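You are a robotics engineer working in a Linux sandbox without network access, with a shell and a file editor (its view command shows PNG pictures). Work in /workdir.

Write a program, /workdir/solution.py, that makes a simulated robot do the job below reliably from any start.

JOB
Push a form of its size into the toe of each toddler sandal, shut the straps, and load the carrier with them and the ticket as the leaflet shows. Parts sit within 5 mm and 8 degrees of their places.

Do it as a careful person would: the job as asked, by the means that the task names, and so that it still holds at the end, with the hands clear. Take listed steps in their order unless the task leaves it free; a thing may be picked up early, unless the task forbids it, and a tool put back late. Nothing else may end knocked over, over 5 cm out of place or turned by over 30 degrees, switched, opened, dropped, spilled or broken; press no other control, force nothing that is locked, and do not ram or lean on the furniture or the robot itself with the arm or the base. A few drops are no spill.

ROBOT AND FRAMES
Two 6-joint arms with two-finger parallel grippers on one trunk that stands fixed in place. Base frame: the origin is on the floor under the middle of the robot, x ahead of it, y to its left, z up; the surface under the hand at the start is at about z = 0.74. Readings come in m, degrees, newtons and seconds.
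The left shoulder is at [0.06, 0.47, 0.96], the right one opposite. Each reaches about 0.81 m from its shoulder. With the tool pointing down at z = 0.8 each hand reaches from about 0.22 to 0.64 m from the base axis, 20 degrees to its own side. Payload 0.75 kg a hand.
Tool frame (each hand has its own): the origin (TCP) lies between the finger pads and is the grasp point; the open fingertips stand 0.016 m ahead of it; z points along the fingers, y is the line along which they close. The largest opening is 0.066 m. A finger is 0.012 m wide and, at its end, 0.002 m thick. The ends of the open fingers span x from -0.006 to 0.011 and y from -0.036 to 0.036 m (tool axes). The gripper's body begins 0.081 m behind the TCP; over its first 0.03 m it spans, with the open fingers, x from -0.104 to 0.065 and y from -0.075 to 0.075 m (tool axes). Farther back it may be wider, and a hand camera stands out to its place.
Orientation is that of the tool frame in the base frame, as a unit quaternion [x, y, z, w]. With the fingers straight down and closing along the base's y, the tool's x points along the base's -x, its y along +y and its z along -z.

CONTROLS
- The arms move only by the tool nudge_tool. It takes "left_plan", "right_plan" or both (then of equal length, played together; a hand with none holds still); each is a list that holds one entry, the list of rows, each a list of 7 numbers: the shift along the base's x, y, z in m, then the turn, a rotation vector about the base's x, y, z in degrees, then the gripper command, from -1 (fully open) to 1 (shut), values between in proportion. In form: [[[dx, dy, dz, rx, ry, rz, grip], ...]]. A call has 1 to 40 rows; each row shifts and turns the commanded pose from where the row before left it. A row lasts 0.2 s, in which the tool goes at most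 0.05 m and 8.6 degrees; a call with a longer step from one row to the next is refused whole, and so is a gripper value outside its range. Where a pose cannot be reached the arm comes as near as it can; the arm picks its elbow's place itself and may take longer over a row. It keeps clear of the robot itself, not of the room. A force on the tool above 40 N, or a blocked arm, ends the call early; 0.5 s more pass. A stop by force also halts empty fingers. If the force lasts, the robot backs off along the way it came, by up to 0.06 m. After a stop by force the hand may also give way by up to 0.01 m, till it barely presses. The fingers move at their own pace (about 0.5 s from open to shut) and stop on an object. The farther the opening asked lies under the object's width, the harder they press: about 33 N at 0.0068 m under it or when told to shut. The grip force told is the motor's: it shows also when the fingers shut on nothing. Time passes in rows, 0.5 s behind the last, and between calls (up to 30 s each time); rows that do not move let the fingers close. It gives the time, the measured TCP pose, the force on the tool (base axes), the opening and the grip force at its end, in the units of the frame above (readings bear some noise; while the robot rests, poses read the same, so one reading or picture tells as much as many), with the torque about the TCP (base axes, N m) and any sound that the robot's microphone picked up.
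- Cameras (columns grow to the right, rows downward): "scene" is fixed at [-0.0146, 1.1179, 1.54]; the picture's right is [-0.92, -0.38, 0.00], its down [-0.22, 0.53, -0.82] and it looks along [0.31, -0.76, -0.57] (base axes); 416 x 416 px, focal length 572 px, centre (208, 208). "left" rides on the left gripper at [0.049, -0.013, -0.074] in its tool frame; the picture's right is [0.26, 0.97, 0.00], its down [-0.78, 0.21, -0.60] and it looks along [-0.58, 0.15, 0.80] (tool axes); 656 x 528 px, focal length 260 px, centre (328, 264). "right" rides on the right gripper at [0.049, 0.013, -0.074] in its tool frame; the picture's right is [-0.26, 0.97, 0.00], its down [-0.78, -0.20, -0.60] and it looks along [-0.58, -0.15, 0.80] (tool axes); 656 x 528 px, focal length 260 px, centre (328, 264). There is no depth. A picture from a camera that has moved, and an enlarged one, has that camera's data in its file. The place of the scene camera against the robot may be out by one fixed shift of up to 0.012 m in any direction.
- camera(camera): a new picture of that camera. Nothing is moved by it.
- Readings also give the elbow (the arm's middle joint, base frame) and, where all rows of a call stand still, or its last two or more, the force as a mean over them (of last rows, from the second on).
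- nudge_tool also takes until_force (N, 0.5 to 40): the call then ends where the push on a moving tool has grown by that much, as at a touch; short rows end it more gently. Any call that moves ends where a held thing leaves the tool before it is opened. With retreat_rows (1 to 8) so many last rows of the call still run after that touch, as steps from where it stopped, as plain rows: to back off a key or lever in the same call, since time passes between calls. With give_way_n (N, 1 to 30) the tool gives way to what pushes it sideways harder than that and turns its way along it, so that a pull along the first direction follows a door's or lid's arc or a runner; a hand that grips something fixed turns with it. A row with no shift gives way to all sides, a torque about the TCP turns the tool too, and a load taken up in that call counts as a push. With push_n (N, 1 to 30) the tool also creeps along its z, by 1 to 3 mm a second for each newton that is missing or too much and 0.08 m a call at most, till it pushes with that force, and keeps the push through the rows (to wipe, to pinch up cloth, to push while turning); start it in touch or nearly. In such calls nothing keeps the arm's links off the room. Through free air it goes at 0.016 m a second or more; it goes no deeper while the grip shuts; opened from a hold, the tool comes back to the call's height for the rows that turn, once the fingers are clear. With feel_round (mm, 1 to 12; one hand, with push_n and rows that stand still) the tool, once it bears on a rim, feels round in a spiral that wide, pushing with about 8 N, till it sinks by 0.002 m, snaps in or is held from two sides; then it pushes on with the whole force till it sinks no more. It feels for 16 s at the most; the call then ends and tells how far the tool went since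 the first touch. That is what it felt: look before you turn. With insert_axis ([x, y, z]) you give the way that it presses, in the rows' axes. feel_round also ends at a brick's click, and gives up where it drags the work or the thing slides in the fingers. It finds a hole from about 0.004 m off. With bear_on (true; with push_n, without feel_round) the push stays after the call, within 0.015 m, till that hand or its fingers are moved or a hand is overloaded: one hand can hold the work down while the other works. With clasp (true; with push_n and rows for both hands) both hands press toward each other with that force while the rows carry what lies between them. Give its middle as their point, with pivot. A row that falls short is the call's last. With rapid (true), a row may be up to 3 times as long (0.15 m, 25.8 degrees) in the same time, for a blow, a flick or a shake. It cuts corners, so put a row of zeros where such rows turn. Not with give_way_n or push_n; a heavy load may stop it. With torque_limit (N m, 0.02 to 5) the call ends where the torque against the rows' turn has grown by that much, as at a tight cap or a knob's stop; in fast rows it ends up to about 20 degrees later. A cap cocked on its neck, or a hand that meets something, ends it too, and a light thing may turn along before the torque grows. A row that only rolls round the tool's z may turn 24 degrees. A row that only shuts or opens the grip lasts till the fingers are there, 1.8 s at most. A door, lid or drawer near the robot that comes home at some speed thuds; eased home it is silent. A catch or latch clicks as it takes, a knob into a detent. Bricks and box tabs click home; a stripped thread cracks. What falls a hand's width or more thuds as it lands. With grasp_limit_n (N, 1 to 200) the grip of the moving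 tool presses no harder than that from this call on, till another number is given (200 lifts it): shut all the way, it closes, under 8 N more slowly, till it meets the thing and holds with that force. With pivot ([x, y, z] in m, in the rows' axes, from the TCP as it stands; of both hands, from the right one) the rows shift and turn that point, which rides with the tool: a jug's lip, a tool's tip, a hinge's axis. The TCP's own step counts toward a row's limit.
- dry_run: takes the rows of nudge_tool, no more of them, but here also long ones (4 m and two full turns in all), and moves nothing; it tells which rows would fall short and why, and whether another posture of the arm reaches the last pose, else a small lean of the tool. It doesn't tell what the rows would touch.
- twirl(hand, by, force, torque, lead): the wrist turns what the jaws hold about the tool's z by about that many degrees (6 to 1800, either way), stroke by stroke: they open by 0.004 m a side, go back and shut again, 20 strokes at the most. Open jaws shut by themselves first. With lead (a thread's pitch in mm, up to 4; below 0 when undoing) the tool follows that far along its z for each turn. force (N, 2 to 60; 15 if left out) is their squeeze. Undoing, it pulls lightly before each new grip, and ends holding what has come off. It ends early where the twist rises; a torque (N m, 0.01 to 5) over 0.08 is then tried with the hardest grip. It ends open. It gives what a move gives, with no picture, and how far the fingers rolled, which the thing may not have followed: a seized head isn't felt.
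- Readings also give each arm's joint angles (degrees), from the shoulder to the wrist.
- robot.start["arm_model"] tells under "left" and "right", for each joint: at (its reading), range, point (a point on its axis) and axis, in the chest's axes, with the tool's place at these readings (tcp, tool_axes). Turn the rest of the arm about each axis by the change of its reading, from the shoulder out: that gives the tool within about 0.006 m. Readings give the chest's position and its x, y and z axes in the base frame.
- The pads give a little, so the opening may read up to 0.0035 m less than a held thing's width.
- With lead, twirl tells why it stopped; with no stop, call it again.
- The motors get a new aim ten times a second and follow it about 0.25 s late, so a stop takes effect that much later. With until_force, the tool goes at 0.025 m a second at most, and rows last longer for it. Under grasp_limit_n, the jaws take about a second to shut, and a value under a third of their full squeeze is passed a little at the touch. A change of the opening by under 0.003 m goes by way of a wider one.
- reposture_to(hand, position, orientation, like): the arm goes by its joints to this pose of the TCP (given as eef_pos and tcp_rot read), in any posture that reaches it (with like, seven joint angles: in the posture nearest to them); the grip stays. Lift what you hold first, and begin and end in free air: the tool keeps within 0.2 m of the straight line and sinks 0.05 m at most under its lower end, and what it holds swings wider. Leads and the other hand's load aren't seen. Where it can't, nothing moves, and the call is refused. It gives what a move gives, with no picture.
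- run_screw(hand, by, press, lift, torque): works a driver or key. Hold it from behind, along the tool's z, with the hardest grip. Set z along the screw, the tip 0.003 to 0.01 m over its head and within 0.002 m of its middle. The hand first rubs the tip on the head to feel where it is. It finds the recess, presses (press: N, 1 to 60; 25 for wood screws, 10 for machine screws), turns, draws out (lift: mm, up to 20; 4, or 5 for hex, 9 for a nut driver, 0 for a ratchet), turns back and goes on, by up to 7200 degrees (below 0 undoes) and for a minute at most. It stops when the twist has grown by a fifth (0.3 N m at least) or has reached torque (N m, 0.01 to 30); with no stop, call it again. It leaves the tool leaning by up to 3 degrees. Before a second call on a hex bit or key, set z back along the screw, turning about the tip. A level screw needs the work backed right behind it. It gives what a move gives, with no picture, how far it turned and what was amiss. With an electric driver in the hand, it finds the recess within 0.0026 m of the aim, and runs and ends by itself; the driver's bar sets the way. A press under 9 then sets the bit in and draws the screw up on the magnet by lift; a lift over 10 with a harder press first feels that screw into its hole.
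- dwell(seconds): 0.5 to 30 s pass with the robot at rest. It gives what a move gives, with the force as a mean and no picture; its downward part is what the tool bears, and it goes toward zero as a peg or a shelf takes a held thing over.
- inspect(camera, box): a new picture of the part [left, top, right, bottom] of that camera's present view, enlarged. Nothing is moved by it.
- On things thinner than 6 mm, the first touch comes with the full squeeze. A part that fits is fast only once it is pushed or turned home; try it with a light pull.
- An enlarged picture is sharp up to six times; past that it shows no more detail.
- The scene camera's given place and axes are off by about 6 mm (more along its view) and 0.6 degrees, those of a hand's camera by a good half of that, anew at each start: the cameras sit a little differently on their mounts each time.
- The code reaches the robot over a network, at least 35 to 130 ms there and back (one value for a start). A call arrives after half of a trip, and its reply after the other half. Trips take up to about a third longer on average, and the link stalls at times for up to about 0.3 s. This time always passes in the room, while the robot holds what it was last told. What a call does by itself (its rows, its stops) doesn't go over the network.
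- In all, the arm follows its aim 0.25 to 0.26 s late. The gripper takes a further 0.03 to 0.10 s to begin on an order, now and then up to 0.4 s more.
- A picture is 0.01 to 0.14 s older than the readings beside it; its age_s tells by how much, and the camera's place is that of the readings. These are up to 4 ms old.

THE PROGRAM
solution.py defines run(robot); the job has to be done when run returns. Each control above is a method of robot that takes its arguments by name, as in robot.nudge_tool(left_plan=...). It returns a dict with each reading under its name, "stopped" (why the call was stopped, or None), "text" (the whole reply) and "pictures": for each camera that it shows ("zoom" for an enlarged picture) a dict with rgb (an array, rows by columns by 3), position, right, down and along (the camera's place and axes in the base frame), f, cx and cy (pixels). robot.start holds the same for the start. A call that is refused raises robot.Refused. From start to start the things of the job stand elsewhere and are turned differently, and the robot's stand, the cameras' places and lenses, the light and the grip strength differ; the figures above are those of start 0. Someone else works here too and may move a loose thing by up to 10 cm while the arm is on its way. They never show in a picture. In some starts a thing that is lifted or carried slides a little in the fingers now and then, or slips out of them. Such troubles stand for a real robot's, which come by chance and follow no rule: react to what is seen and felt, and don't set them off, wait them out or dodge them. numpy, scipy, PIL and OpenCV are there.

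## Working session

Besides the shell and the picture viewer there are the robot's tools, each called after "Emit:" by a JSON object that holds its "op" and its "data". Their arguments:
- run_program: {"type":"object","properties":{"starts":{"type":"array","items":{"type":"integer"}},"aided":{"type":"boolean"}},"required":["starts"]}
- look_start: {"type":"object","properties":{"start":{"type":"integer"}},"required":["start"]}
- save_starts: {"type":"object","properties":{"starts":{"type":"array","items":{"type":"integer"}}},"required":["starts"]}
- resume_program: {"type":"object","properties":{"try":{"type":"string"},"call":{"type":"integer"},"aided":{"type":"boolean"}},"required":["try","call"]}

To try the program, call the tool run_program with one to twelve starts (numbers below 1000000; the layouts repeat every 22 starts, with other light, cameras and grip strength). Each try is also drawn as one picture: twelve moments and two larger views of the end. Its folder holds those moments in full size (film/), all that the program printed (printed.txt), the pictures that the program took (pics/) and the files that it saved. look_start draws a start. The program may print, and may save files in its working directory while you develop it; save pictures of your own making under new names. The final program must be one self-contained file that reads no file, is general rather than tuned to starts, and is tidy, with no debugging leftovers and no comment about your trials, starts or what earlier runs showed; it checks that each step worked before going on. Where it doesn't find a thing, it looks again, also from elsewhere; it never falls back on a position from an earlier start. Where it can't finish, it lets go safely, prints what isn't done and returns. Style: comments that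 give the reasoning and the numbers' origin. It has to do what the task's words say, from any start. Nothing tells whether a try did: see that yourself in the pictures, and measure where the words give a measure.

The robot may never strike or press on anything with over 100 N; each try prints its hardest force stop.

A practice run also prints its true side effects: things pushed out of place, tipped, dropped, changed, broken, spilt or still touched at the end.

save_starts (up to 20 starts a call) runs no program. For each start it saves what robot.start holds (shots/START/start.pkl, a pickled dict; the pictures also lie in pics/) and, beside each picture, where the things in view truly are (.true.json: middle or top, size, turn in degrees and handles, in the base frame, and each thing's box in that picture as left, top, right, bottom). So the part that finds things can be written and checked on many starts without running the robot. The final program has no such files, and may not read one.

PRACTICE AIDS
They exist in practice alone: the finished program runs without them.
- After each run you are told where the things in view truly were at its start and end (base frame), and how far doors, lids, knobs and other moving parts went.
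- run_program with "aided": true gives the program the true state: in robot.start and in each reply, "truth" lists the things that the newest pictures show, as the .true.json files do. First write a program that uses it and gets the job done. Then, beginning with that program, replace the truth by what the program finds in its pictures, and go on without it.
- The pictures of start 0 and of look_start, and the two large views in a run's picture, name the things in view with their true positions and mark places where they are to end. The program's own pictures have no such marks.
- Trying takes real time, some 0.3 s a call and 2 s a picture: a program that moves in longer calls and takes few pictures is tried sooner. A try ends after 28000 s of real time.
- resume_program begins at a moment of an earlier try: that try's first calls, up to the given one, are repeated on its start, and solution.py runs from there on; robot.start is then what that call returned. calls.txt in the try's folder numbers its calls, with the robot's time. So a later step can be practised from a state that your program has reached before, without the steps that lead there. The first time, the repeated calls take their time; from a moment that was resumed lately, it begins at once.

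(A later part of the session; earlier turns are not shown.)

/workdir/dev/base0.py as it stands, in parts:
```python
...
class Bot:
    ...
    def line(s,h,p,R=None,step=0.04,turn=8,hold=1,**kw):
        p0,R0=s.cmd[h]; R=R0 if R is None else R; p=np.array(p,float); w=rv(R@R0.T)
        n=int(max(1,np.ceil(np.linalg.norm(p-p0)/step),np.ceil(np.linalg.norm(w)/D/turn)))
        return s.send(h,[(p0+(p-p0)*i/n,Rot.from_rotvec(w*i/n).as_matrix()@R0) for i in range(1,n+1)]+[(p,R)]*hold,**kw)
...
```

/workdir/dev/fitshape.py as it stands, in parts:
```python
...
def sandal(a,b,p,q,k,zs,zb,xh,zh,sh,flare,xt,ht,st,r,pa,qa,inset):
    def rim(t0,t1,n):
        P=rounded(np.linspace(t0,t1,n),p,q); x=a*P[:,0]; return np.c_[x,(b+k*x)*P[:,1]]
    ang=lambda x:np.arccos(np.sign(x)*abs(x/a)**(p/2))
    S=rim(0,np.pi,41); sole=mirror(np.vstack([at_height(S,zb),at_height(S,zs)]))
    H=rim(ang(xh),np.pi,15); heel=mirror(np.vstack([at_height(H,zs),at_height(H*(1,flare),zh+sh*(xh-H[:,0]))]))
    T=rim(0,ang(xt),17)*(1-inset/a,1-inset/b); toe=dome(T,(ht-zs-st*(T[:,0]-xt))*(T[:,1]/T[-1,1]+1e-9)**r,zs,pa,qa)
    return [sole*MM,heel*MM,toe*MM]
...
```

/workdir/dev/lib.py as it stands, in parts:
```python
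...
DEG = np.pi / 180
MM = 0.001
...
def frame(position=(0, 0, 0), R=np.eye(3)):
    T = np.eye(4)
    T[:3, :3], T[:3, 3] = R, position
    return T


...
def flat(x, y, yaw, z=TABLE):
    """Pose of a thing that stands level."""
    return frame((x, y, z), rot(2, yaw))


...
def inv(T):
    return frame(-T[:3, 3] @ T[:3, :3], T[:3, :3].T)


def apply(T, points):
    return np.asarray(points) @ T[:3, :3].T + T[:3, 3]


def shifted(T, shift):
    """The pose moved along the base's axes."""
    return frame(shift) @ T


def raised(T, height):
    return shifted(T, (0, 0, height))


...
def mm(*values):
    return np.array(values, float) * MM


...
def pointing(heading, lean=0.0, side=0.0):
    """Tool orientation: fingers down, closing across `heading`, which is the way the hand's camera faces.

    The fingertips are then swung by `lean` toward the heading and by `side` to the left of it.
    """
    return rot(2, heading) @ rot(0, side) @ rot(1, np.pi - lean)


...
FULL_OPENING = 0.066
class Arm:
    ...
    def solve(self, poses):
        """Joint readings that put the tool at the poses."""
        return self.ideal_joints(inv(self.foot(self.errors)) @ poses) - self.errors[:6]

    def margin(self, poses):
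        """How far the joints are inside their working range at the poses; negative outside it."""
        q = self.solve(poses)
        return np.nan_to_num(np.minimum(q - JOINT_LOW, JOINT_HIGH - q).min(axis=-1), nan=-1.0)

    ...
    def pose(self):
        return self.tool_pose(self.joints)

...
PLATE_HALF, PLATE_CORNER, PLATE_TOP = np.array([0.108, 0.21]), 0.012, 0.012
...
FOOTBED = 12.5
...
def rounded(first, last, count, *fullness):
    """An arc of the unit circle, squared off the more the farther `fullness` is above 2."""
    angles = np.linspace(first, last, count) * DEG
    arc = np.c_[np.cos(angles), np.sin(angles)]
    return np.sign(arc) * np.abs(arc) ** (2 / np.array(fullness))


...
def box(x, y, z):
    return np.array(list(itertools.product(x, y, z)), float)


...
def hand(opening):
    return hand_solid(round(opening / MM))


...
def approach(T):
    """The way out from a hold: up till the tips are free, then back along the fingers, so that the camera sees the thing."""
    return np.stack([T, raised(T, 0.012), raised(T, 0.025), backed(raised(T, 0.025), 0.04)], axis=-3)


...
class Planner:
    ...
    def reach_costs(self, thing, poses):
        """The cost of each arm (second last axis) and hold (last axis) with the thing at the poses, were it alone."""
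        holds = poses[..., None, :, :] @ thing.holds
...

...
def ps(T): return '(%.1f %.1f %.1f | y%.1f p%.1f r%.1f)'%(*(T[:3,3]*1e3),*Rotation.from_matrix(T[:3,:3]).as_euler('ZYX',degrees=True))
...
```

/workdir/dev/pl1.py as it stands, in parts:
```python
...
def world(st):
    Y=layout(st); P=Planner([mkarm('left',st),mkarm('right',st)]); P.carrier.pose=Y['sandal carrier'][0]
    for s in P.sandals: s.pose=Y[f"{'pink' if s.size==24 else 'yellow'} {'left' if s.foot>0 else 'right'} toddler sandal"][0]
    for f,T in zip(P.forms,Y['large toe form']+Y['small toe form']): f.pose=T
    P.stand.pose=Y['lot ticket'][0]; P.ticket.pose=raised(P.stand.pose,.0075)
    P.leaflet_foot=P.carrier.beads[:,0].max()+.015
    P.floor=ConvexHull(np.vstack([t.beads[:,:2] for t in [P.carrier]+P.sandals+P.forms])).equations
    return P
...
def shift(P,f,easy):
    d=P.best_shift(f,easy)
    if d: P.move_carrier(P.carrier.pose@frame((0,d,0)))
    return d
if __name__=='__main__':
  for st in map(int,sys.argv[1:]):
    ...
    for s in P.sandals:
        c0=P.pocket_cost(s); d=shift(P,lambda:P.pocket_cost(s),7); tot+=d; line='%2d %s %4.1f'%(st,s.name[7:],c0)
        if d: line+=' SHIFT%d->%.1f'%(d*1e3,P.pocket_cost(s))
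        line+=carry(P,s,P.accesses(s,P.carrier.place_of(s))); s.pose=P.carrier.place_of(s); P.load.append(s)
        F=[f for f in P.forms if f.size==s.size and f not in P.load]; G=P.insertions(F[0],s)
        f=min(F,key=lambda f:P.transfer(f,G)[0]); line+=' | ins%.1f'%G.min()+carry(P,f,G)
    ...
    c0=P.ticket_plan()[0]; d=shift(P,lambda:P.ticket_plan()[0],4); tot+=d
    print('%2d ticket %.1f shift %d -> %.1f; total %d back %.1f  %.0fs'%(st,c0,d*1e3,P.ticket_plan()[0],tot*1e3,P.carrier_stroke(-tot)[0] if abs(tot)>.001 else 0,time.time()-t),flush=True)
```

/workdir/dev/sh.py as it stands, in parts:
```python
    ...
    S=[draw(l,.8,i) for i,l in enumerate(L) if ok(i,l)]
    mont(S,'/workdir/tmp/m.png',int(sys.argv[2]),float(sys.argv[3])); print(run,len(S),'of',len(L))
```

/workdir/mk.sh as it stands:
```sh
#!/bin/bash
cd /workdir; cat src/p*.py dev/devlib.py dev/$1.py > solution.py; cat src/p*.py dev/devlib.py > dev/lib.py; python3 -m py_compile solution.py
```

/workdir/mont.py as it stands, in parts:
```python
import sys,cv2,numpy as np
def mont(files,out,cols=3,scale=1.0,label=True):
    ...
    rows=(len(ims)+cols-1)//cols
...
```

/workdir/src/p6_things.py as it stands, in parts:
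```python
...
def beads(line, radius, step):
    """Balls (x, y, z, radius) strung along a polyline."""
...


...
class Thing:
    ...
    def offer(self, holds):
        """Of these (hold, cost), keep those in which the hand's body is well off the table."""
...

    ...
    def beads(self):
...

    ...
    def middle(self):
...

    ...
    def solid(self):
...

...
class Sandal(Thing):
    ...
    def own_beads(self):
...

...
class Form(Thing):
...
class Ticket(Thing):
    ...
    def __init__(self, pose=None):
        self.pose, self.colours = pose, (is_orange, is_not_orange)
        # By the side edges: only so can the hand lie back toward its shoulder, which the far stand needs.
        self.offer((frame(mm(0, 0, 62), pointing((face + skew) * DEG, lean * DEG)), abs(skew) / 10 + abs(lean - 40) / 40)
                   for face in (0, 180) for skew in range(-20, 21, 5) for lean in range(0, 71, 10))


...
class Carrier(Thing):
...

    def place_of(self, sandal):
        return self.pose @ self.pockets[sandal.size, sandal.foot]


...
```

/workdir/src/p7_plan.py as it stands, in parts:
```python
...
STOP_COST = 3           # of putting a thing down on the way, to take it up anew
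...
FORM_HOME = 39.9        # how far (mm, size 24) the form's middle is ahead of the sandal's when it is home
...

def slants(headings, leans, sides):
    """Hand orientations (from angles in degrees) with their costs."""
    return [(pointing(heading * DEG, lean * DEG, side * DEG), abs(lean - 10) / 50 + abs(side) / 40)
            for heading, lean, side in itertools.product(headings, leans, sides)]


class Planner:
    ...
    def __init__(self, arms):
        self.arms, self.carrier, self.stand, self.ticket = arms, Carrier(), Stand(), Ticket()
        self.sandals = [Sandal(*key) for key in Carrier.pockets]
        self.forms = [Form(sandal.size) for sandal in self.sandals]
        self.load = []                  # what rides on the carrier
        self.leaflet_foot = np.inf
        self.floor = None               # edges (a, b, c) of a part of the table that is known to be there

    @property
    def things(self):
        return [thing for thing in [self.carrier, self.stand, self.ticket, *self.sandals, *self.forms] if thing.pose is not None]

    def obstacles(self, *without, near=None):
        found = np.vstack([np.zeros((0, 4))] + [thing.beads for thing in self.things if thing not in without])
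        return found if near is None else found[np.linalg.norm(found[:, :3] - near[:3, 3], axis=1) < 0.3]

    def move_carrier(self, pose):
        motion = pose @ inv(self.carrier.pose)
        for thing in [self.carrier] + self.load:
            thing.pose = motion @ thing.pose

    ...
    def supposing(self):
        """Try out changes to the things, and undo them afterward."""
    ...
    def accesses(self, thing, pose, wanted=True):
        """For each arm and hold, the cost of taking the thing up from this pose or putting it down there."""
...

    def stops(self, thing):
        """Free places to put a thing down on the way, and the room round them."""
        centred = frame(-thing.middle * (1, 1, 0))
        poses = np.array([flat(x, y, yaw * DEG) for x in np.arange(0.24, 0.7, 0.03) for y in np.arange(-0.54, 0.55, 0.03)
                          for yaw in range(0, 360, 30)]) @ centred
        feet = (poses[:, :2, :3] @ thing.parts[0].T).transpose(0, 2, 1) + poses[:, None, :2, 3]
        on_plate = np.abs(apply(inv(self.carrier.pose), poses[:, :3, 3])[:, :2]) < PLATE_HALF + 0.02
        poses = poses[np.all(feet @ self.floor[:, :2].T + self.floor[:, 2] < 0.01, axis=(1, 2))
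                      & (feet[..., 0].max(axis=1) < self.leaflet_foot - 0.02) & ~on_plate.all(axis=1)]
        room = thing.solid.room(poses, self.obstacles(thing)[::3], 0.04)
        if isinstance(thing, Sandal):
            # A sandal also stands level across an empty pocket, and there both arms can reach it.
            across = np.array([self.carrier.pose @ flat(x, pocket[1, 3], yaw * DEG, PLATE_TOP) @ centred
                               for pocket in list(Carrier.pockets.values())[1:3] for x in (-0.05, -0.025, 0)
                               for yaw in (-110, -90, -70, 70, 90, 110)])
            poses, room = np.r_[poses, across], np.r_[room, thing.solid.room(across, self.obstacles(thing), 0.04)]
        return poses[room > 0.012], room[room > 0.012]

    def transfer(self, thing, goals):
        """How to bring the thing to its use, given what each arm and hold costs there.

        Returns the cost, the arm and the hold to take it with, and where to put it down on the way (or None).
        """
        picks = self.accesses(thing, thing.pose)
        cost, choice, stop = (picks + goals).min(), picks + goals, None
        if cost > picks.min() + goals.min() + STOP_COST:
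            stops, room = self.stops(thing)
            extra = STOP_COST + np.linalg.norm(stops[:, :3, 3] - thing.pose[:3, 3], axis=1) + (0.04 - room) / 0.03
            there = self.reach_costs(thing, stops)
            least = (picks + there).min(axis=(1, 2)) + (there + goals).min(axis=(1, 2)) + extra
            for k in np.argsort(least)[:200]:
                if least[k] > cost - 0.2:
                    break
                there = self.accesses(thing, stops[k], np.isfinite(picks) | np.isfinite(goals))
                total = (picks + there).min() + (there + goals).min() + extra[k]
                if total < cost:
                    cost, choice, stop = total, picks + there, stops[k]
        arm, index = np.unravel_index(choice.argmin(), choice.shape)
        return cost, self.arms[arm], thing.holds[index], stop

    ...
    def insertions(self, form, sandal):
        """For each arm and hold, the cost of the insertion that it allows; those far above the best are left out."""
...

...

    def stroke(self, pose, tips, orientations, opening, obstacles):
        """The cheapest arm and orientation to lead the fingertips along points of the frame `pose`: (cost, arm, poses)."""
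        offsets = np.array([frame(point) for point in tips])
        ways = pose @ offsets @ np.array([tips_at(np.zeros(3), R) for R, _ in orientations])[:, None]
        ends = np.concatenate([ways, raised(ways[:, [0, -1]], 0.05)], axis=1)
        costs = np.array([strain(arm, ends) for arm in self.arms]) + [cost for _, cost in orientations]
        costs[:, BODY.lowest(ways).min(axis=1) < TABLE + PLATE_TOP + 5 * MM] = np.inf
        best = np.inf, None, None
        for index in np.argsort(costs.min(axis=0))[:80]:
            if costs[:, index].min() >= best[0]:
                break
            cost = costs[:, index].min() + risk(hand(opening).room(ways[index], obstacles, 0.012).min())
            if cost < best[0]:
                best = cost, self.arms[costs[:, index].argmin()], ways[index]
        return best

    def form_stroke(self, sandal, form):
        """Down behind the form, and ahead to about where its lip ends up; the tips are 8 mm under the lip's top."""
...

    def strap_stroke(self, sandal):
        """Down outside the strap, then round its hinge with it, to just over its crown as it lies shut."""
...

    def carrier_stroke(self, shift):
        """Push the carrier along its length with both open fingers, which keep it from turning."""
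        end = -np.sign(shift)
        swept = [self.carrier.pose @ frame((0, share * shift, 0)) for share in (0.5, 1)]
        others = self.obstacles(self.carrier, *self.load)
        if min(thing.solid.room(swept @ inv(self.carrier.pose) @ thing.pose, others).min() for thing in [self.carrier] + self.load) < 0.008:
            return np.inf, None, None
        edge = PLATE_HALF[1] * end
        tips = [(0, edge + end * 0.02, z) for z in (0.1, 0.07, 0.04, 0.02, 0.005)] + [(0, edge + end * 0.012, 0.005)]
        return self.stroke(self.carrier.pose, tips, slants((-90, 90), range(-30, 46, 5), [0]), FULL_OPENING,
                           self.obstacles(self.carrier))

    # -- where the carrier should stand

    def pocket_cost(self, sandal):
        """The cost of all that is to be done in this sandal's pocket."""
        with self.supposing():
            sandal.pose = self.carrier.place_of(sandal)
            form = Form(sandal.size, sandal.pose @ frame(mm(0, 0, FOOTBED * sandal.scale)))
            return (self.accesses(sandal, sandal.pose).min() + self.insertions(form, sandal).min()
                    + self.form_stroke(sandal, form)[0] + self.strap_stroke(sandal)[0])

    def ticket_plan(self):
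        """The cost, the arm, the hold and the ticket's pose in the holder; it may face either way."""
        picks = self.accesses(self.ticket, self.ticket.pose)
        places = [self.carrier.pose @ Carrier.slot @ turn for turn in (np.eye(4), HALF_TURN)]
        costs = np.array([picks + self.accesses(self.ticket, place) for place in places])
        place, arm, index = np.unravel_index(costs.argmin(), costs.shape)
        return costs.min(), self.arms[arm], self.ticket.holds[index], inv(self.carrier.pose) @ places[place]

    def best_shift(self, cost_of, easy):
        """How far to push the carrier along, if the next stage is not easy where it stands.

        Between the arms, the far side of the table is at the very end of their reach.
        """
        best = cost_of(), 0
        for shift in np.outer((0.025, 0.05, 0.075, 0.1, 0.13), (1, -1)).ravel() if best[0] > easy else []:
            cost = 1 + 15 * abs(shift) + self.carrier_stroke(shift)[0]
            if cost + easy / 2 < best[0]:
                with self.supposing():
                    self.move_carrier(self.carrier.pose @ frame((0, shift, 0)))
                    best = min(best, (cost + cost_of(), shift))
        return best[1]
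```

```bash
cd /workdir/dev; export OMP_NUM_THREADS=1; sed -i "s/for t in \[P.carrier\]+P.sandals+P.forms\]/for t in [P.carrier]+P.sandals+P.forms if t.pose is not None]/; s/if f.size==s.size and f not in P.load\]; G/if f.size==s.size and f not in P.load and f.pose is not None] or [Form(s.size,flat(.33,0,0))]; G/" pl1.py
cat > top.py <<'EOF'
from pl1 import *
from mont import mont
def top(P,txt='',extra=()):
    im=np.full((330,620,3),255,np.uint8); px=lambda p:np.c_[310-p[:,1]*500,(0.85-p[:,0])*500].astype(np.int32)
    for x in np.arange(.2,.85,.1): cv2.line(im,*map(tuple,px(np.array([[x,-1],[x,1]])).tolist()),(220,220,220))
    for y in np.arange(-.6,.61,.1): cv2.line(im,*map(tuple,px(np.array([[0,y],[1,y]])).tolist()),(220,220,220) if abs(y)>.01 else (150,150,150))
    for t in list(P.things)+list(extra):
        col={'sandal 24':(180,80,220),'sandal 21':(0,180,220)}.get(t.name[:9],(0,0,0))
        for p in t.placed: cv2.polylines(im,[cv2.convexHull(px(p))],True,col)
        if t.name[0] in 'sf': cv2.putText(im,t.name.split(' ',1)[1],tuple(px(t.pose[None,:3,3])[0].tolist()),0,.4,(255,0,0))
    cv2.putText(im,txt,(5,20),0,.7,(0,0,255),2); return im
if __name__=='__main__': mont([top(world(int(s)),s) for s in sys.argv[1:]],'/workdir/tmp/m.png',3,.85)
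EOF
python3 top.py 0 1 2 3 4 5 10 11 12 16 17 20; (timeout 500 python3 pl1.py 6 7 8 9 10 11 12 13 > ../tmp/a.txt 2>&1 &  timeout 500 python3 pl1.py 14 15 16 17 18 19 20 21 > ../tmp/b.txt 2>&1; wait); cat ../tmp/a.txt ../tmp/b.txt | grep -E "inf|SHIFT|shift -?[1-9]|!!|Error"
```

```text
10 ticket 5.8 shift -50 -> 1.7; total -50 back 0.0  20s
11 24 R  9.1 SHIFT75->3.9 l0.7 | ins3.1 l4.3 push0.3 strap0.2
11 ticket 5.1 shift -25 -> 1.9; total 49 back 0.1  20s
12 24 L  4.1 linf | ins3.5 l3.6 push0.2 strap0.0
12 21 L  5.9 linf | ins3.5 l3.6 push1.1 strap0.8
12 ticket inf shift -75 -> inf; total -75 back 1.0  19s
15 24 R  4.0 l1.1 | ins2.7 linf push0.4 strap0.5
16 24 R  9.0 SHIFT50->4.0 l0.7 | ins3.1 r6.8>(0.33 -0.06) l3.5 push0.3 strap0.2
16 21 L  inf SHIFT25->5.9 r5.5>(0.33 -0.06) l1.2 | ins3.5 l4.2 push1.1 strap0.6
16 ticket 5.5 shift -50 -> 1.2; total 25 back 0.1  33s
17 24 L  inf SHIFT50->8.9 linf | ins3.0 l6.7>(0.39 0.06) l3.4 push1.5 strap1.4
17 ticket 0.4 shift 0 -> 0.4; total 50 back inf  15s
```

View /workdir/tmp/m.png

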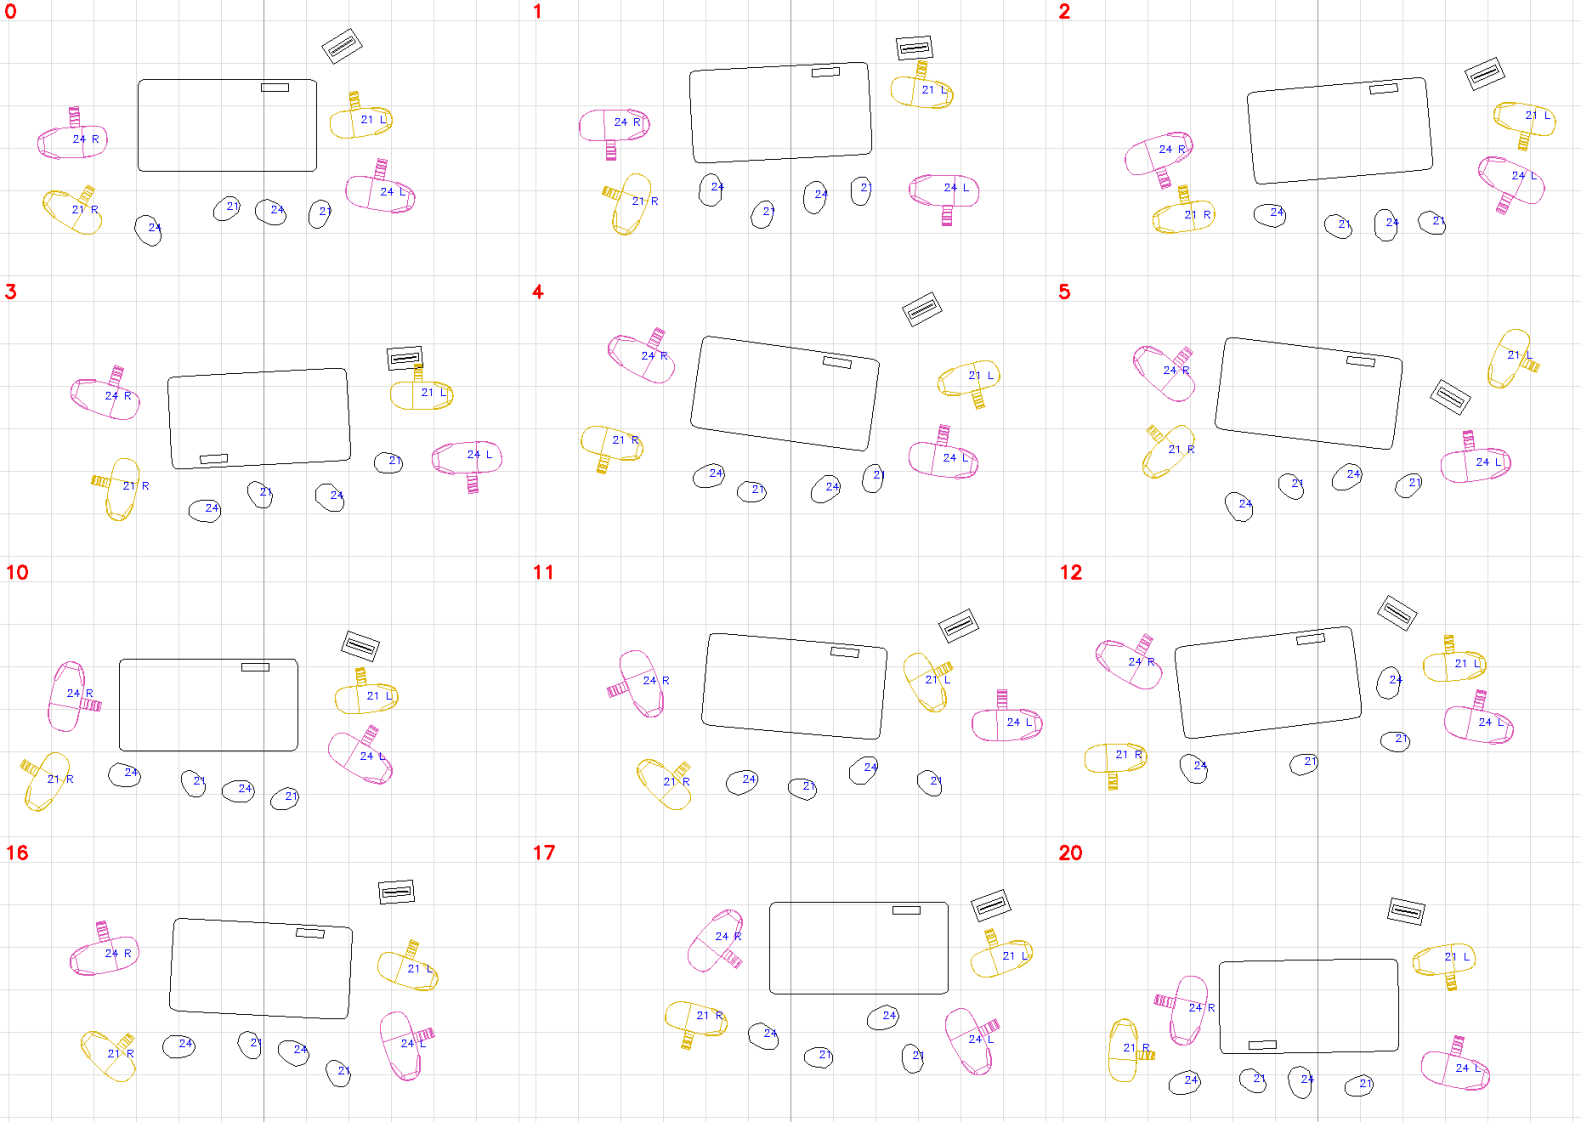

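```bash
cd /workdir; python3 - <<'EOF'
p='src/p7_plan.py'; s=open(p).read()
old=s[s.index('    def stops(self, thing):'):s.index('    def transfer(self')]
new='''    def stops(self, thing):
        """Free places to put a thing down on the way, and the room round them."""
        poses = np.array([flat(x, y, yaw * DEG) for x in np.arange(0.24, 0.7, 0.025) for y in np.arange(-0.55, 0.56, 0.025)
                          for yaw in range(0, 360, 30)]) @ frame(-thing.middle * (1, 1, 0))
        feet = spread_out(poses, thing.parts[0][::3])
        on_plate = np.all(np.abs(apply(inv(self.carrier.pose), poses[:, :3, 3])[:, :2]) < PLATE_HALF, axis=1)
        usable = within(self.floor, feet, 0.01).all(axis=1) & (feet[..., 0].max(axis=1) < self.leaflet_foot - 0.02)
        on_top = raised(poses[usable & on_plate], PLATE_TOP)
        poses = poses[usable & ~on_plate]
        room = thing.solid.room(poses, self.obstacles(thing)[::3], 0.04)
        if isinstance(thing, Sandal):       # the carrier's top may be the only free place that both arms reach
            on_top = on_top[self.stands_level(thing, on_top)]
            others = np.vstack([self.obstacles(thing, self.carrier)[::3], self.carrier.holder_beads])
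            poses, room = np.r_[poses, on_top], np.r_[room, thing.solid.room(on_top, others, 0.04)]
        return poses[room > 0.012], room[room > 0.012]

    def stands_level(self, sandal, poses):
        """Whether the plate between the pockets bears the sole for 20 mm on all sides of its middle."""
        sole = box(np.linspace(-70, 70, 21), np.linspace(-28, 28, 7), [0]) * sandal.scale * MM
        points = spread_out(inv(self.carrier.pose) @ poses, sole)
        borne = np.all(np.abs(points) < PLATE_HALF - 0.005, axis=-1)
        for other in self.sandals:
            borne &= ~within(apply(Carrier.pockets[other.size, other.foot], other.parts[0][::2]), points, 0.006)
        reaches = np.where(borne[..., None], sole[:, :2] @ rounded(0, 330, 12, 2).T, 0)
        return reaches.max(axis=1).min(axis=1) > 0.02

'''
s=s.replace(old,new)
s=s.replace('''def slants(headings''','''def spread_out(poses, points):
    """Where the points lie, seen from above, with each of the poses."""
    return points @ poses[:, :2, :3].transpose(0, 2, 1) + poses[:, None, :2, 3]


def within(corners, points, margin):
    """Whether the points lie in the convex hull of the corners, seen from above and widened by the margin."""
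    edges = ConvexHull(corners[:, :2]).equations
    return np.all(points[..., :2] @ edges[:, :2].T + edges[:, 2] < margin, axis=-1)


def slants(headings''')
s=s.replace("self.floor = None               # edges (a, b, c) of a part of the table that is known to be there","self.floor = None               # points where things have stood: between them there is surely table")
old=s[s.index('    def carrier_stroke(self, shift):'):s.index('    # -- where the carrier should stand')]
new='''    def carrier_stroke(self, shift):
        """Push the carrier at its end by a shift (in its own frame); two open fingers keep it from turning."""
        swept = np.array([self.carrier.pose @ frame(share * shift) @ inv(self.carrier.pose) for share in (0.5, 1)])
        others = self.obstacles(self.carrier, *self.load)
        if min(thing.solid.room(swept @ thing.pose, others).min() for thing in [self.carrier] + self.load) < 0.008:
            return np.inf, None, None
        edge = -shift / abs(shift[1]) * PLATE_HALF[1] + (0, 0, 0.005)       # in line with the carrier's middle
        clear = mm(0, -np.sign(shift[1]), 0)
        tips = [edge + 22 * clear + (0, 0, z) for z in (0.09, 0.06, 0.035, 0.015, 0)] + [edge + 12 * clear]
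        return self.stroke(self.carrier.pose, tips, slants((-90, 90), range(-40, 46, 5), (-3, 0, 3)), FULL_OPENING,
                           self.obstacles(self.carrier), self.carrier.pose[:3, :3] @ (shift - 10 * clear))

'''
s=s.replace(old,new)
s=s.replace('''    def stroke(self, pose, tips, orientations, opening, obstacles):
        """The cheapest arm and orientation to lead the fingertips along points of the frame `pose`: (cost, arm, poses)."""''','''    def stroke(self, pose, tips, orientations, opening, obstacles, onward=(0, 0, 0)):
        """The cheapest arm and orientation to lead the fingertips along points of the frame `pose`: (cost, arm, poses).

        The arm must also be able to go `onward` from the last point, and to lift off.
        """''')
s=s.replace("ends = np.concatenate([ways, raised(ways[:, [0, -1]], 0.05)], axis=1)","last = shifted(ways[:, -1:], onward)\n        ends = np.concatenate([raised(ways[:, :1], 0.03), ways, last, raised(last, 0.06)], axis=1)")
old=s[s.index('    def pocket_cost(self'):s.index('    def ticket_plan')]
new='''    def pocket_cost(self, sandal):
        """The cost of all that is to be done in this sandal's pocket."""
        place = self.carrier.place_of(sandal)
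        goals = self.accesses(sandal, place)
        if goals.min() == np.inf:
            return np.inf
        cost = goals.min() + max(self.transfer(sandal, goals)[0] - 3 * STOP_COST, 0)
        with self.supposing():
            sandal.pose = place
            form = Form(sandal.size, place @ frame(mm(0, 0, FOOTBED * sandal.scale)))
            return cost + self.insertions(form, sandal).min() + self.form_stroke(sandal, form)[0] + self.strap_stroke(sandal)[0]

'''
s=s.replace(old,new)
old=s[s.index('        best = cost_of(), 0\n'):]
new='''        best, best_shift = cost_of(), None
        for length, slant, way in itertools.product((25, 50, 75, 100, 130), (0, -0.25, 0.25), (1, -1)) if best > easy else []:
            shift = mm(slant, way, 0) * length
            cost = 1 + 15 * length * MM + 2 * abs(slant)
            if cost + easy / 2 < best and (self.carrier.pose[:3, :3] @ shift)[0] < 0.008:       # not toward the leaflet
                cost += self.carrier_stroke(shift)[0]
                with self.supposing():
                    self.move_carrier(self.carrier.pose @ frame(shift))
                    if cost + easy / 2 < best and (cost := cost + cost_of()) < best:
                        best, best_shift = cost, shift
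        return best_shift
'''
s=s.replace(old,new)
open(p,'w').write(s)
p='src/p6_things.py'; s=open(p).read()
s=s.replace('''    def place_of(self, sandal):''','''    @property
    def holder_beads(self):
        return self.beads[self.own_beads[:, 2] > PLATE_TOP + MM]

    def place_of(self, sandal):''')
s=s.replace('''        self.offer((frame(mm(0, 0, 62), pointing((face + skew) * DEG, lean * DEG)), abs(skew) / 10 + abs(lean - 40) / 40)
                   for face in (0, 180) for skew in range(-20, 21, 5) for lean in range(0, 71, 10))''','''        self.offer((frame(mm(0, 0, z), pointing((face + skew) * DEG, lean * DEG)), abs(skew) / 10 + abs(lean - 40) / 40 + (z - 62) / 10)
                   for face in (0, 180) for skew in range(-20, 21, 5) for lean in range(10, 71, 5) for z in (62, 69))''')
open(p,'w').write(s)
p='dev/pl1.py'; s=open(p).read()
s=s.replace("P.floor=ConvexHull(np.vstack([t.beads[:,:2] for t in [P.carrier]+P.sandals+P.forms if t.pose is not None])).equations","P.floor=np.vstack([t.beads[:,:2] for t in [P.carrier]+P.sandals+P.forms if t.pose is not None])")
s=s.replace('''    if d: P.move_carrier(P.carrier.pose@frame((0,d,0)))
    return d''','''    if d is None: return np.zeros(3)
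    P.move_carrier(P.carrier.pose@frame(d)); return d''')
s=s.replace("if d: line+=' SHIFT%d->%.1f'%(d*1e3,","if d.any(): line+=' SHIFT%s->%.1f'%((d[:2]*1e3).round(),")
s=s.replace("shift %d -> %.1f; total %d back %.1f  %.0fs'%(st,c0,d*1e3,P.ticket_plan()[0],tot*1e3,P.carrier_stroke(-tot)[0] if abs(tot)>.001 else 0","shift %s -> %.1f; total %s back %.1f  %.0fs'%(st,c0,(d[:2]*1e3).round(),P.ticket_plan()[0],(tot[:2]*1e3).round(),P.carrier_stroke(-tot)[0] if abs(tot[1])>.001 else 0")
open(p,'w').write(s)
EOF
./mk.sh e11; cd dev; export OMP_NUM_THREADS=1; (timeout 570 python3 pl1.py 0 1 3 4 5 10 > ../tmp/a.txt 2>&1 &  timeout 570 python3 pl1.py 11 12 15 16 17 20 > ../tmp/b.txt 2>&1; wait); cat ../tmp/a.txt ../tmp/b.txt
```

```text
 0 24 L  4.1 r4.9>(0.49 -0.03c) l0.7 | ins3.5 l3.6 push0.2 strap0.0
 0 24 R  3.5 l0.7 | ins2.9 l3.8 push0.3 strap0.1
 0 21 L  6.0 r5.5>(0.34 -0.03) l1.2 | ins3.5 l5.0 push1.1 strap0.7
 0 21 R  5.3 l4.8>(0.34 0.08) r0.8 | ins3.4 r3.6 push0.9 strap0.6
 0 ticket inf shift [  0. -50.] -> 2.6; total [  0. -50.] back 0.3  22s
 1 24 L  4.4 r5.2>(0.52 0.00c) l0.8 | ins3.5 l3.6 push0.3 strap0.3
 1 24 R  inf SHIFT[ 0. 50.]->8.7 l0.7 | ins7.8 r11.3>(0.39 -0.05) l8.1 push0.3 strap0.2
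 1 21 L  inf SHIFT[ 0. 25.]->7.3 r5.6>(0.37 -0.05) l1.8 | ins3.6 l3.8 push1.5 strap1.0
 1 21 R  6.2 l5.3>(0.37 0.08) r1.2 | ins3.6 r3.7 push1.2 strap0.8
 1 ticket inf shift [   0. -100.] -> 1.9; total [  0. -25.] back 0.4  28s
 3 24 L  4.8 r1.4 | ins3.5 r3.9 push0.4 strap0.2
 3 24 R 17.6 SHIFT[  0. -50.]->7.1 l2.0 | ins3.9 l4.2 push1.6 strap0.5
 3 21 L  9.2 r6.3>(0.32 0.13) l1.1 | ins7.5 l7.7 push1.1 strap0.0
 3 21 R  5.0 l1.0 | ins4.0 r8.1>(0.34 -0.02) l4.5 push0.8 strap0.0
 3 ticket inf shift [ 0. 75.] -> 2.0; total [ 0. 25.] back 0.1  43s
 4 24 L  4.5 r5.0>(0.49 -0.05c) l0.9 | ins3.5 l3.8 push0.3 strap0.4
 4 24 R  inf SHIFT[ 0. 25.]->12.2 l5.2>(0.62 0.37) l0.7 | ins10.9 r14.5>(0.37 -0.07) l11.3 push0.5 strap0.5
 4 21 L  inf SHIFT[-19.  75.]->5.8 r5.4>(0.37 -0.05) l1.1 | ins3.5 l3.6 push1.0 strap0.7
 4 21 R  6.0 l5.0>(0.37 0.05) r1.2 | ins3.5 r3.6 push1.1 strap0.8
 4 ticket inf shift [   0. -100.] -> 3.2; total [-19.   0.] back 0.0  40s
 5 24 L  4.5 r5.5>(0.49 -0.05c) l0.9 | ins3.5 l3.7 push0.3 strap0.4
 5 24 R  inf SHIFT[ 0. 50.]->4.5 l4.8>(0.62 0.38) l0.7 | ins3.5 r7.1>(0.37 -0.07) l3.9 push0.4 strap0.3
 5 21 L  inf SHIFT[  0. -75.]->12.8 r1.1 | ins10.5 r10.9 push1.3 strap0.4
 5 21 R  4.8 l4.8>(0.36 -0.05) r0.4 | ins3.4 l6.9>(0.34 0.05) r3.6 push0.9 strap0.3
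 5 ticket 0.9 shift [0. 0.] -> 0.9; total [  0. -25.] back 0.3  29s
10 24 L  4.1 r4.6>(0.44 -0.05c) l0.7 | ins3.5 l3.7 push0.2 strap0.0
10 24 R  3.3 l0.7 | ins2.7 l3.6 push0.2 strap0.0
10 21 L  4.9 r4.4>(0.44 0.00c) l0.5 | ins3.4 l3.6 push0.9 strap0.4
10 21 R  5.2 l5.4>(0.32 0.10) r0.9 | ins3.4 r3.6 push0.9 strap0.5
10 ticket 3.9 shift [0. 0.] -> 3.9; total [0. 0.] back 0.0  22s
11 24 L  4.4 r4.9>(0.49 0.00c) l0.7 | ins3.5 l3.7 push0.3 strap0.4
11 24 R  9.1 SHIFT[ 0. 75.]->3.9 l0.7 | ins3.1 l4.3 push0.3 strap0.2
11 21 L  6.5 r5.6>(0.34 0.08) l1.5 | ins3.7 l6.8 push1.4 strap0.6
11 21 R  5.1 l4.3>(0.32 0.02) r0.5 | ins3.4 r4.5 push0.9 strap0.5
11 ticket 2.6 shift [0. 0.] -> 2.6; total [ 0. 75.] back 0.2  26s
12 24 L  4.1 r5.0>(0.52 0.00c) l0.8 | ins3.5 l3.6 push0.2 strap0.0
12 24 R  3.4 l0.8 | ins2.8 r6.9>(0.39 -0.07) l3.1 push0.2 strap0.0
12 21 L  5.9 r6.2>(0.52 0.00c) l1.4 | ins3.5 l3.6 push1.1 strap0.8
12 21 R  6.5 l5.1>(0.37 0.08) r1.3 | ins3.7 r3.8 push1.3 strap0.9
12 ticket inf shift [0. 0.] -> inf; total [0. 0.] back 0.0  22s
15 24 L  4.5 r4.8>(0.44 -0.05c) l0.7 | ins3.5 l3.6 push0.3 strap0.4
15 24 R  4.0 l1.1 | ins2.7 linf push0.4 strap0.5
15 21 L  4.7 r0.4 | ins3.5 r3.8 push0.9 strap0.0
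15 21 R  4.5 l4.2>(0.29 0.02) r0.4 | ins3.4 l7.3>(0.29 0.08) r3.6 push0.9 strap0.0
15 ticket 0.4 shift [0. 0.] -> 0.4; total [0. 0.] back 0.0  26s
16 24 L  4.3 r5.1>(0.49 -0.05c) l0.9 | ins3.5 l3.6 push0.2 strap0.2
16 24 R  9.0 SHIFT[ 0. 50.]->4.0 l0.7 | ins3.1 r6.8>(0.34 -0.07) l3.5 push0.3 strap0.2
16 21 L  inf SHIFT[ 0. 25.]->5.9 r5.5>(0.34 -0.05) l1.2 | ins3.5 l4.2 push1.1 strap0.6
16 21 R  5.2 l4.4>(0.32 0.02) r0.5 | ins3.4 r4.0 push0.9 strap0.5
16 ticket 3.2 shift [0. 0.] -> 3.2; total [ 0. 75.] back 0.1  50s
17 24 L  inf SHIFT[-12.  50.]->6.0 r5.8>(0.52 0.00c) l1.1 | ins3.0 l6.7>(0.39 0.08) l3.4 push1.2 strap1.2
17 24 R  4.9 l7.0>(0.39 0.05) r0.8 | ins2.8 r4.4 push0.7 strap0.9
17 21 L  5.7 r0.7 | ins4.4 r4.8 push0.9 strap0.0
17 21 R  4.5 l4.1>(0.37 -0.00) r0.4 | ins3.4 r4.3 push0.9 strap0.0
17 ticket 0.4 shift [0. 0.] -> 0.4; total [-12.  50.] back 0.7  19s
20 24 L  4.1 r1.1 | ins3.5 r4.2 push0.2 strap0.0
20 24 R  5.6 l3.0 | ins3.9 l4.2 push0.6 strap0.1
20 21 L  6.5 r5.7>(0.29 0.02) l1.0 | ins5.1 l5.5 push0.9 strap0.0
20 21 R  5.0 l0.4 | ins4.0 r7.8>(0.29 -0.05) l4.5 push0.8 strap0.0
20 ticket 2.4 shift [0. 0.] -> 2.4; total [0. 0.] back 0.0  31s
```

```bash
cd /workdir; python3 - <<'EOF'
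p='src/p7_plan.py'; s=open(p).read()
old=s[s.index('    def pocket_cost(self'):s.index('    def ticket_plan')]
new='''    def seating_cost(self, sandal):
        goals = self.accesses(sandal, self.carrier.place_of(sandal))
        return goals.min() + max(self.transfer(sandal, goals)[0] - 3 * STOP_COST, 0) if goals.min() < np.inf else np.inf

    def stuffing_cost(self, sandal):
        """The cost of all that is to be done to the sandal once it is in its pocket."""
        with self.supposing():
            sandal.pose = self.carrier.place_of(sandal)
            form = Form(sandal.size, sandal.pose @ frame(mm(0, 0, FOOTBED * sandal.scale)))
            return self.insertions(form, sandal).min() + self.form_stroke(sandal, form)[0] + self.strap_stroke(sandal)[0]

'''
s=s.replace(old,new)
open(p,'w').write(s)
p='dev/pl1.py'; s=open(p).read()
s=s.replace("c0=P.pocket_cost(s); d=shift(P,lambda:P.pocket_cost(s),7); tot+=d;","c0=P.seating_cost(s); d=shift(P,lambda:P.seating_cost(s)+min(P.stuffing_cost(s),15),6) if c0>3 else np.zeros(3); tot+=d;")
s=s.replace("P.pocket_cost(s))\n","P.seating_cost(s))\n")
s=s.replace("        F=[f for","        c0=P.stuffing_cost(s); d=shift(P,lambda:P.stuffing_cost(s),6.5); tot+=d\n        if d.any(): line+=' | %.1f SHIFT%s'%(c0,(d[:2]*1e3).round())\n        F=[f for")
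open(p,'w').write(s)
EOF
./mk.sh e11; cd dev; export OMP_NUM_THREADS=1; cat > pl3.py <<'EOF'
from pl1 import *
P=world(12)
for s,f in zip(P.sandals,P.forms):
    s.pose=P.carrier.place_of(s); s.strap=0; f.pose=s.pose@frame(mm(FORM_HOME,0,FOOTBED)*s.scale); P.load+=[s,f]
print(ps(P.ticket.pose),ps(P.carrier.pose)); pk=P.accesses(P.ticket,P.ticket.pose); print(np.isfinite(pk).sum(axis=1))
H=P.ticket.holds
for i in np.nonzero(np.isfinite(pk[1]))[0]: print('(%d %d %d)'%(np.arctan2(-H[i][0,1],H[i][1,1])/DEG,np.arccos(-H[i][2,2])/DEG,H[i][2,3]*1e3),end='')
print()
for L in (50,75,100,130,160):
  for sl in (0,-.25,-.4):
    d=mm(sl,-1,0)*L; c=P.carrier_stroke(d)[0]
    with P.supposing():
        P.move_carrier(P.carrier.pose@frame(d)); print(L,sl,'push %.1f'%c,'ticket %.1f'%P.ticket_plan()[0])
EOF
(timeout 570 python3 pl1.py 1 3 4 5 > ../tmp/a.txt 2>&1 &  python3 pl3.py > ../tmp/b.txt 2>&1; wait); cat ../tmp/a.txt ../tmp/b.txt
```

```text
 1 24 L  0.3 r5.2>(0.52 0.00c) l0.8 | ins3.5 l3.6 push0.3 strap0.3
 1 24 R  0.4 l0.7 | inf SHIFT[ 0. 50.] | ins7.8 r11.3>(0.39 -0.05) l8.1 push0.3 strap0.2
 1 21 L  inf SHIFT[ 0. 25.]->1.2 r5.6>(0.37 -0.05) l1.8 | ins3.6 l3.8 push1.5 strap1.0
 1 21 R  0.7 l5.3>(0.37 0.08) r1.2 | ins3.6 r3.7 push1.2 strap0.8
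 1 ticket inf shift [   0. -100.] -> 1.9; total [  0. -25.] back 0.4  29s
 3 24 L  0.7 r1.4 | ins3.5 r3.9 push0.4 strap0.2
 3 24 R  2.0 l3.6 | 15.6 SHIFT[  0. -50.] | ins3.9 l4.2 push1.6 strap0.5
 3 21 L  0.6 r6.3>(0.32 0.13) l1.1 | ins7.5 l7.7 push1.1 strap0.0
 3 21 R  0.2 l1.0 | ins4.0 r8.1>(0.34 -0.02) l4.5 push0.8 strap0.0
 3 ticket inf shift [ 0. 75.] -> 2.0; total [ 0. 25.] back 0.1  43s
 4 24 L  0.3 r5.0>(0.49 -0.05c) l0.9 | ins3.5 l3.8 push0.3 strap0.4
 4 24 R  0.4 l5.3>(0.62 0.35) l0.8 | inf SHIFT[-12.  50.] | ins3.2 r6.9>(0.37 -0.07) l3.6 push0.3 strap0.3
 4 21 L  inf SHIFT[ 0. 50.]->0.6 r5.4>(0.37 -0.05) l1.1 | ins3.5 l3.7 push1.1 strap0.7
 4 21 R  0.7 l5.1>(0.37 0.05) r1.3 | ins3.5 r3.6 push1.1 strap0.8
 4 ticket inf shift [   0. -130.] -> 2.8; total [-12. -30.] back 0.0  35s
 5 24 L  0.3 r5.5>(0.49 -0.05c) l0.9 | ins3.5 l3.7 push0.3 strap0.4
 5 24 R  0.4 l4.7>(0.62 0.35) l0.7 | inf SHIFT[ 0. 50.] | ins3.5 r7.1>(0.37 -0.07) l3.9 push0.4 strap0.3
 5 21 L  inf SHIFT[  0. -75.]->0.6 r1.1 | 12.2 SHIFT[-6. 25.] | ins5.7 l6.1 push1.8 strap0.4
 5 21 R  0.2 l4.2>(0.34 -0.00) r0.4 | ins3.4 r3.6 push0.9 strap0.4
 5 ticket 1.7 shift [0. 0.] -> 1.7; total [-6.  0.] back 0.0  26s
(727.0 -188.0 747.5 | y-32.0 p0.0 r0.0) (564.0 116.0 740.0 | y7.0 p0.0 r0.0)
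[0 0]

50 0 push 0.1 ticket inf
50 -0.25 push 0.1 ticket inf
50 -0.4 push 0.1 ticket inf
75 0 push 0.1 ticket inf
75 -0.25 push 0.1 ticket inf
75 -0.4 push 0.1 ticket inf
100 0 push inf ticket inf
100 -0.25 push 0.2 ticket inf
100 -0.4 push 0.1 ticket inf
130 0 push inf ticket inf
130 -0.25 push inf ticket inf
130 -0.4 push 0.2 ticket inf
160 0 push inf ticket inf
160 -0.25 push 0.2 ticket inf
160 -0.4 push 0.2 ticket inf
```

```bash
cd /workdir/dev; export OMP_NUM_THREADS=1; cat > pl3.py <<'EOF'
from pl1 import *
P=world(12)
for s,f in zip(P.sandals,P.forms):
    s.pose=P.carrier.place_of(s); s.strap=0; f.pose=s.pose@frame(mm(FORM_HOME,0,FOOTBED)*s.scale); P.load+=[s,f]
tk=P.ticket; R=P.arms[1]; print(R.shoulder)
for skew in (10,15,20,25,30,35):
  for lean in (40,50,60,70,80):
    T=tk.pose@frame(mm(0,0,69),pointing(skew*DEG,lean*DEG)); W=approach(T)
    print(skew,lean,(R.margin(np.r_[W,[raised(T,.07)]])/DEG).round(0),(R.solve(T)/DEG).round(0),[ (t.name[:9],round(hand(.066).room(W,t.beads).min()*1e3,1)) for t in P.things if hand(.066).room(W,t.beads).min()<.01])
for st in range(22):
    P=world(st); tk=P.ticket; c=P.reach_costs(tk,tk.pose); print(st,ps(tk.pose),P.arms[1].shoulder.round(3),c.min(axis=1).round(1))
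EOF
python3 pl3.py
```

```text
[ 0.0601 -0.4699  0.9599]
10 40 [-57. -57. -57. -57. -57.] [31. nan nan nan nan nan] [('ticket', np.float64(6.1))]
10 50 [-57. -57. -57. -57. -57.] [33. nan nan nan nan nan] [('ticket', np.float64(6.3))]
10 60 [-57. -57. -57.  -0. -57.] [34. nan nan nan nan nan] [('ticket', np.float64(6.5))]
10 70 [-57. -57. -57.  -0. -11.] [36. nan nan nan nan nan] [('ticket', np.float64(6.9))]
10 80 [-57. -57. -57.  -4.  -8.] [36. nan nan nan nan nan] [('ticket', np.float64(7.1)), ('sandal 21', np.float64(4.7))]
15 40 [-57. -57. -57. -57. -57.] [30. nan nan nan nan nan] [('ticket', np.float64(6.4))]
15 50 [-57. -57. -57.   3. -57.] [32. nan nan nan nan nan] [('ticket', np.float64(6.6))]
15 60 [-10.  -8.  -6.   6.  -2.] [ 34.  78.  22. -59.  51.  77.] [('ticket', np.float64(6.8))]
15 70 [-8. -7. -5.  5.  1.] [ 35.  76.  31. -78.  49.  95.] [('ticket', np.float64(7.1))]
15 80 [-11.  -9.  -7.   1.  -1.] [ 35.  79.  31. -93.  51. 108.] [('ticket', np.float64(7.4))]
20 40 [-57. -57. -57. -57. -57.] [30. nan nan nan nan nan] [('ticket', np.float64(7.0))]
20 50 [ -9.  -8.  -7.   8. -57.] [ 31.  77.  17. -41.  53.  59.] [('ticket', np.float64(7.0))]
20 60 [-3. -1.  0. 10.  4.] [ 33.  71.  36. -63.  43.  82.] [('ticket', np.float64(7.3))]
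20 70 [-3. -2.  0.  9.  5.] [ 34.  71.  41. -85.  42. 102.] [('ticket', np.float64(7.6))]
20 80 [-6. -4. -2.  5.  3.] [  34.   74.   42. -102.   47.  117.] [('ticket', np.float64(7.9))]
25 40 [-57. -57. -57.   4. -57.] [29. nan nan nan nan nan] [('ticket', np.float64(7.7))]
25 50 [-2. -1.  0. 11.  3.] [ 30.  70.  31. -42.  43.  60.] [('ticket', np.float64(7.9))]
25 60 [ 1.  2.  4. 13.  8.] [ 31.  67.  43. -67.  36.  84.] [('ticket', np.float64(8.0))]
25 70 [ 0.  2.  3. 12.  9.] [ 32.  68.  49. -92.  37. 108.] [('ticket', np.float64(8.3))]
25 80 [-3. -1.  1.  8.  7.] [  33.   71.   49. -110.   42.  124.] [('ticket', np.float64(8.5))]
30 40 [-57. -57. -57.   8. -57.] [28. nan nan nan nan nan] [('ticket', np.float64(8.7))]
30 50 [ 1.  2.  4. 14.  7.] [ 29.  67.  38. -41.  37.  57.] [('ticket', np.float64(8.8))]
30 60 [ 3.  5.  6. 15. 11.] [ 30.  65.  49. -70.  29.  85.] [('ticket', np.float64(8.9))]
30 70 [ 3.  4.  6. 14. 11.] [ 31.  65.  54. -99.  31. 114.] [('ticket', np.float64(9.1))]
30 80 [-0.  1.  3. 10.  9.] [  32.   68.   55. -119.   39.  132.] [('ticket', np.float64(9.4))]
35 40 [ -7.  -6. -57.  10. -57.] [ 27.  75.  17. -19.  52.  31.] [('ticket', np.float64(9.8))]
35 50 [ 3.  5.  6. 16. 10.] [ 28.  65.  43. -39.  31.  51.] [('ticket', np.float64(9.8))]
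35 60 [ 5.  7.  8. 14. 13.] [ 29.  63.  53. -73.  23.  85.] [('ticket', np.float64(9.8))]
35 70 [ 5.  6.  8. 16. 13.] [  30.   63.   58. -109.   26.  121.] []
35 80 [ 2.  3.  5. 12. 11.] [  30.   66.   59. -129.   35.  140.] []
0 (741.0 -185.0 747.5 | y32.0 p0.0 r0.0) [ 0.06 -0.47  0.96] [inf 0.7]
1 (737.0 -292.0 747.5 | y5.0 p0.0 r0.0) [ 0.06 -0.47  0.96] [inf 0.1]
2 (676.0 -394.0 747.5 | y23.0 p0.0 r0.0) [ 0.06 -0.47  0.96] [inf 0.1]
3 (667.0 -333.0 747.5 | y5.0 p0.0 r0.0) [ 0.06 -0.47  0.96] [inf 0.1]
4 (782.0 -310.0 747.5 | y28.0 p0.0 r0.0) [ 0.06 -0.47  0.96] [inf 0.9]
5 (575.0 -313.0 747.5 | y-31.0 p0.0 r0.0) [ 0.06 -0.47  0.96] [inf  0.]
6 (616.0 -460.0 747.5 | y36.0 p0.0 r0.0) [ 0.06 -0.47  0.96] [inf  0.]
7 (699.0 -248.0 747.5 | y-10.0 p0.0 r0.0) [ 0.06 -0.47  0.96] [inf 0.1]
8 (689.0 -251.0 747.5 | y-35.0 p0.0 r0.0) [ 0.06 -0.47  0.96] [inf 0.7]
9 (744.0 -322.0 747.5 | y-33.0 p0.0 r0.0) [ 0.06 -0.47  0.96] [inf 1.1]
10 (649.0 -228.0 747.5 | y-19.0 p0.0 r0.0) [ 0.06 -0.47  0.96] [inf  0.]
11 (697.0 -396.0 747.5 | y25.0 p0.0 r0.0) [ 0.06 -0.47  0.96] [inf  0.]
12 (727.0 -188.0 747.5 | y-32.0 p0.0 r0.0) [ 0.06 -0.47  0.96] [inf inf]
13 (731.0 -297.0 747.5 | y37.0 p0.0 r0.0) [ 0.06 -0.47  0.96] [inf 0.2]
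14 (740.0 -372.0 747.5 | y13.0 p0.0 r0.0) [ 0.06 -0.47  0.96] [inf 0.1]
15 (674.0 -365.0 747.5 | y-10.0 p0.0 r0.0) [ 0.06 -0.47  0.96] [inf  0.]
16 (731.0 -313.0 747.5 | y4.0 p0.0 r0.0) [ 0.06 -0.47  0.96] [inf 0.1]
17 (699.0 -472.0 747.5 | y20.0 p0.0 r0.0) [ 0.06 -0.47  0.96] [inf  0.]
18 (669.0 -265.0 747.5 | y31.0 p0.0 r0.0) [ 0.06 -0.47  0.96] [inf 0.1]
19 (738.0 -294.0 747.5 | y20.0 p0.0 r0.0) [ 0.06 -0.47  0.96] [inf 0.1]
20 (685.0 -209.0 747.5 | y-12.0 p0.0 r0.0) [ 0.06 -0.47  0.96] [inf 0.2]
21 (736.0 -228.0 747.5 | y5.0 p0.0 r0.0) [ 0.06 -0.47  0.96] [inf 0.3]
```

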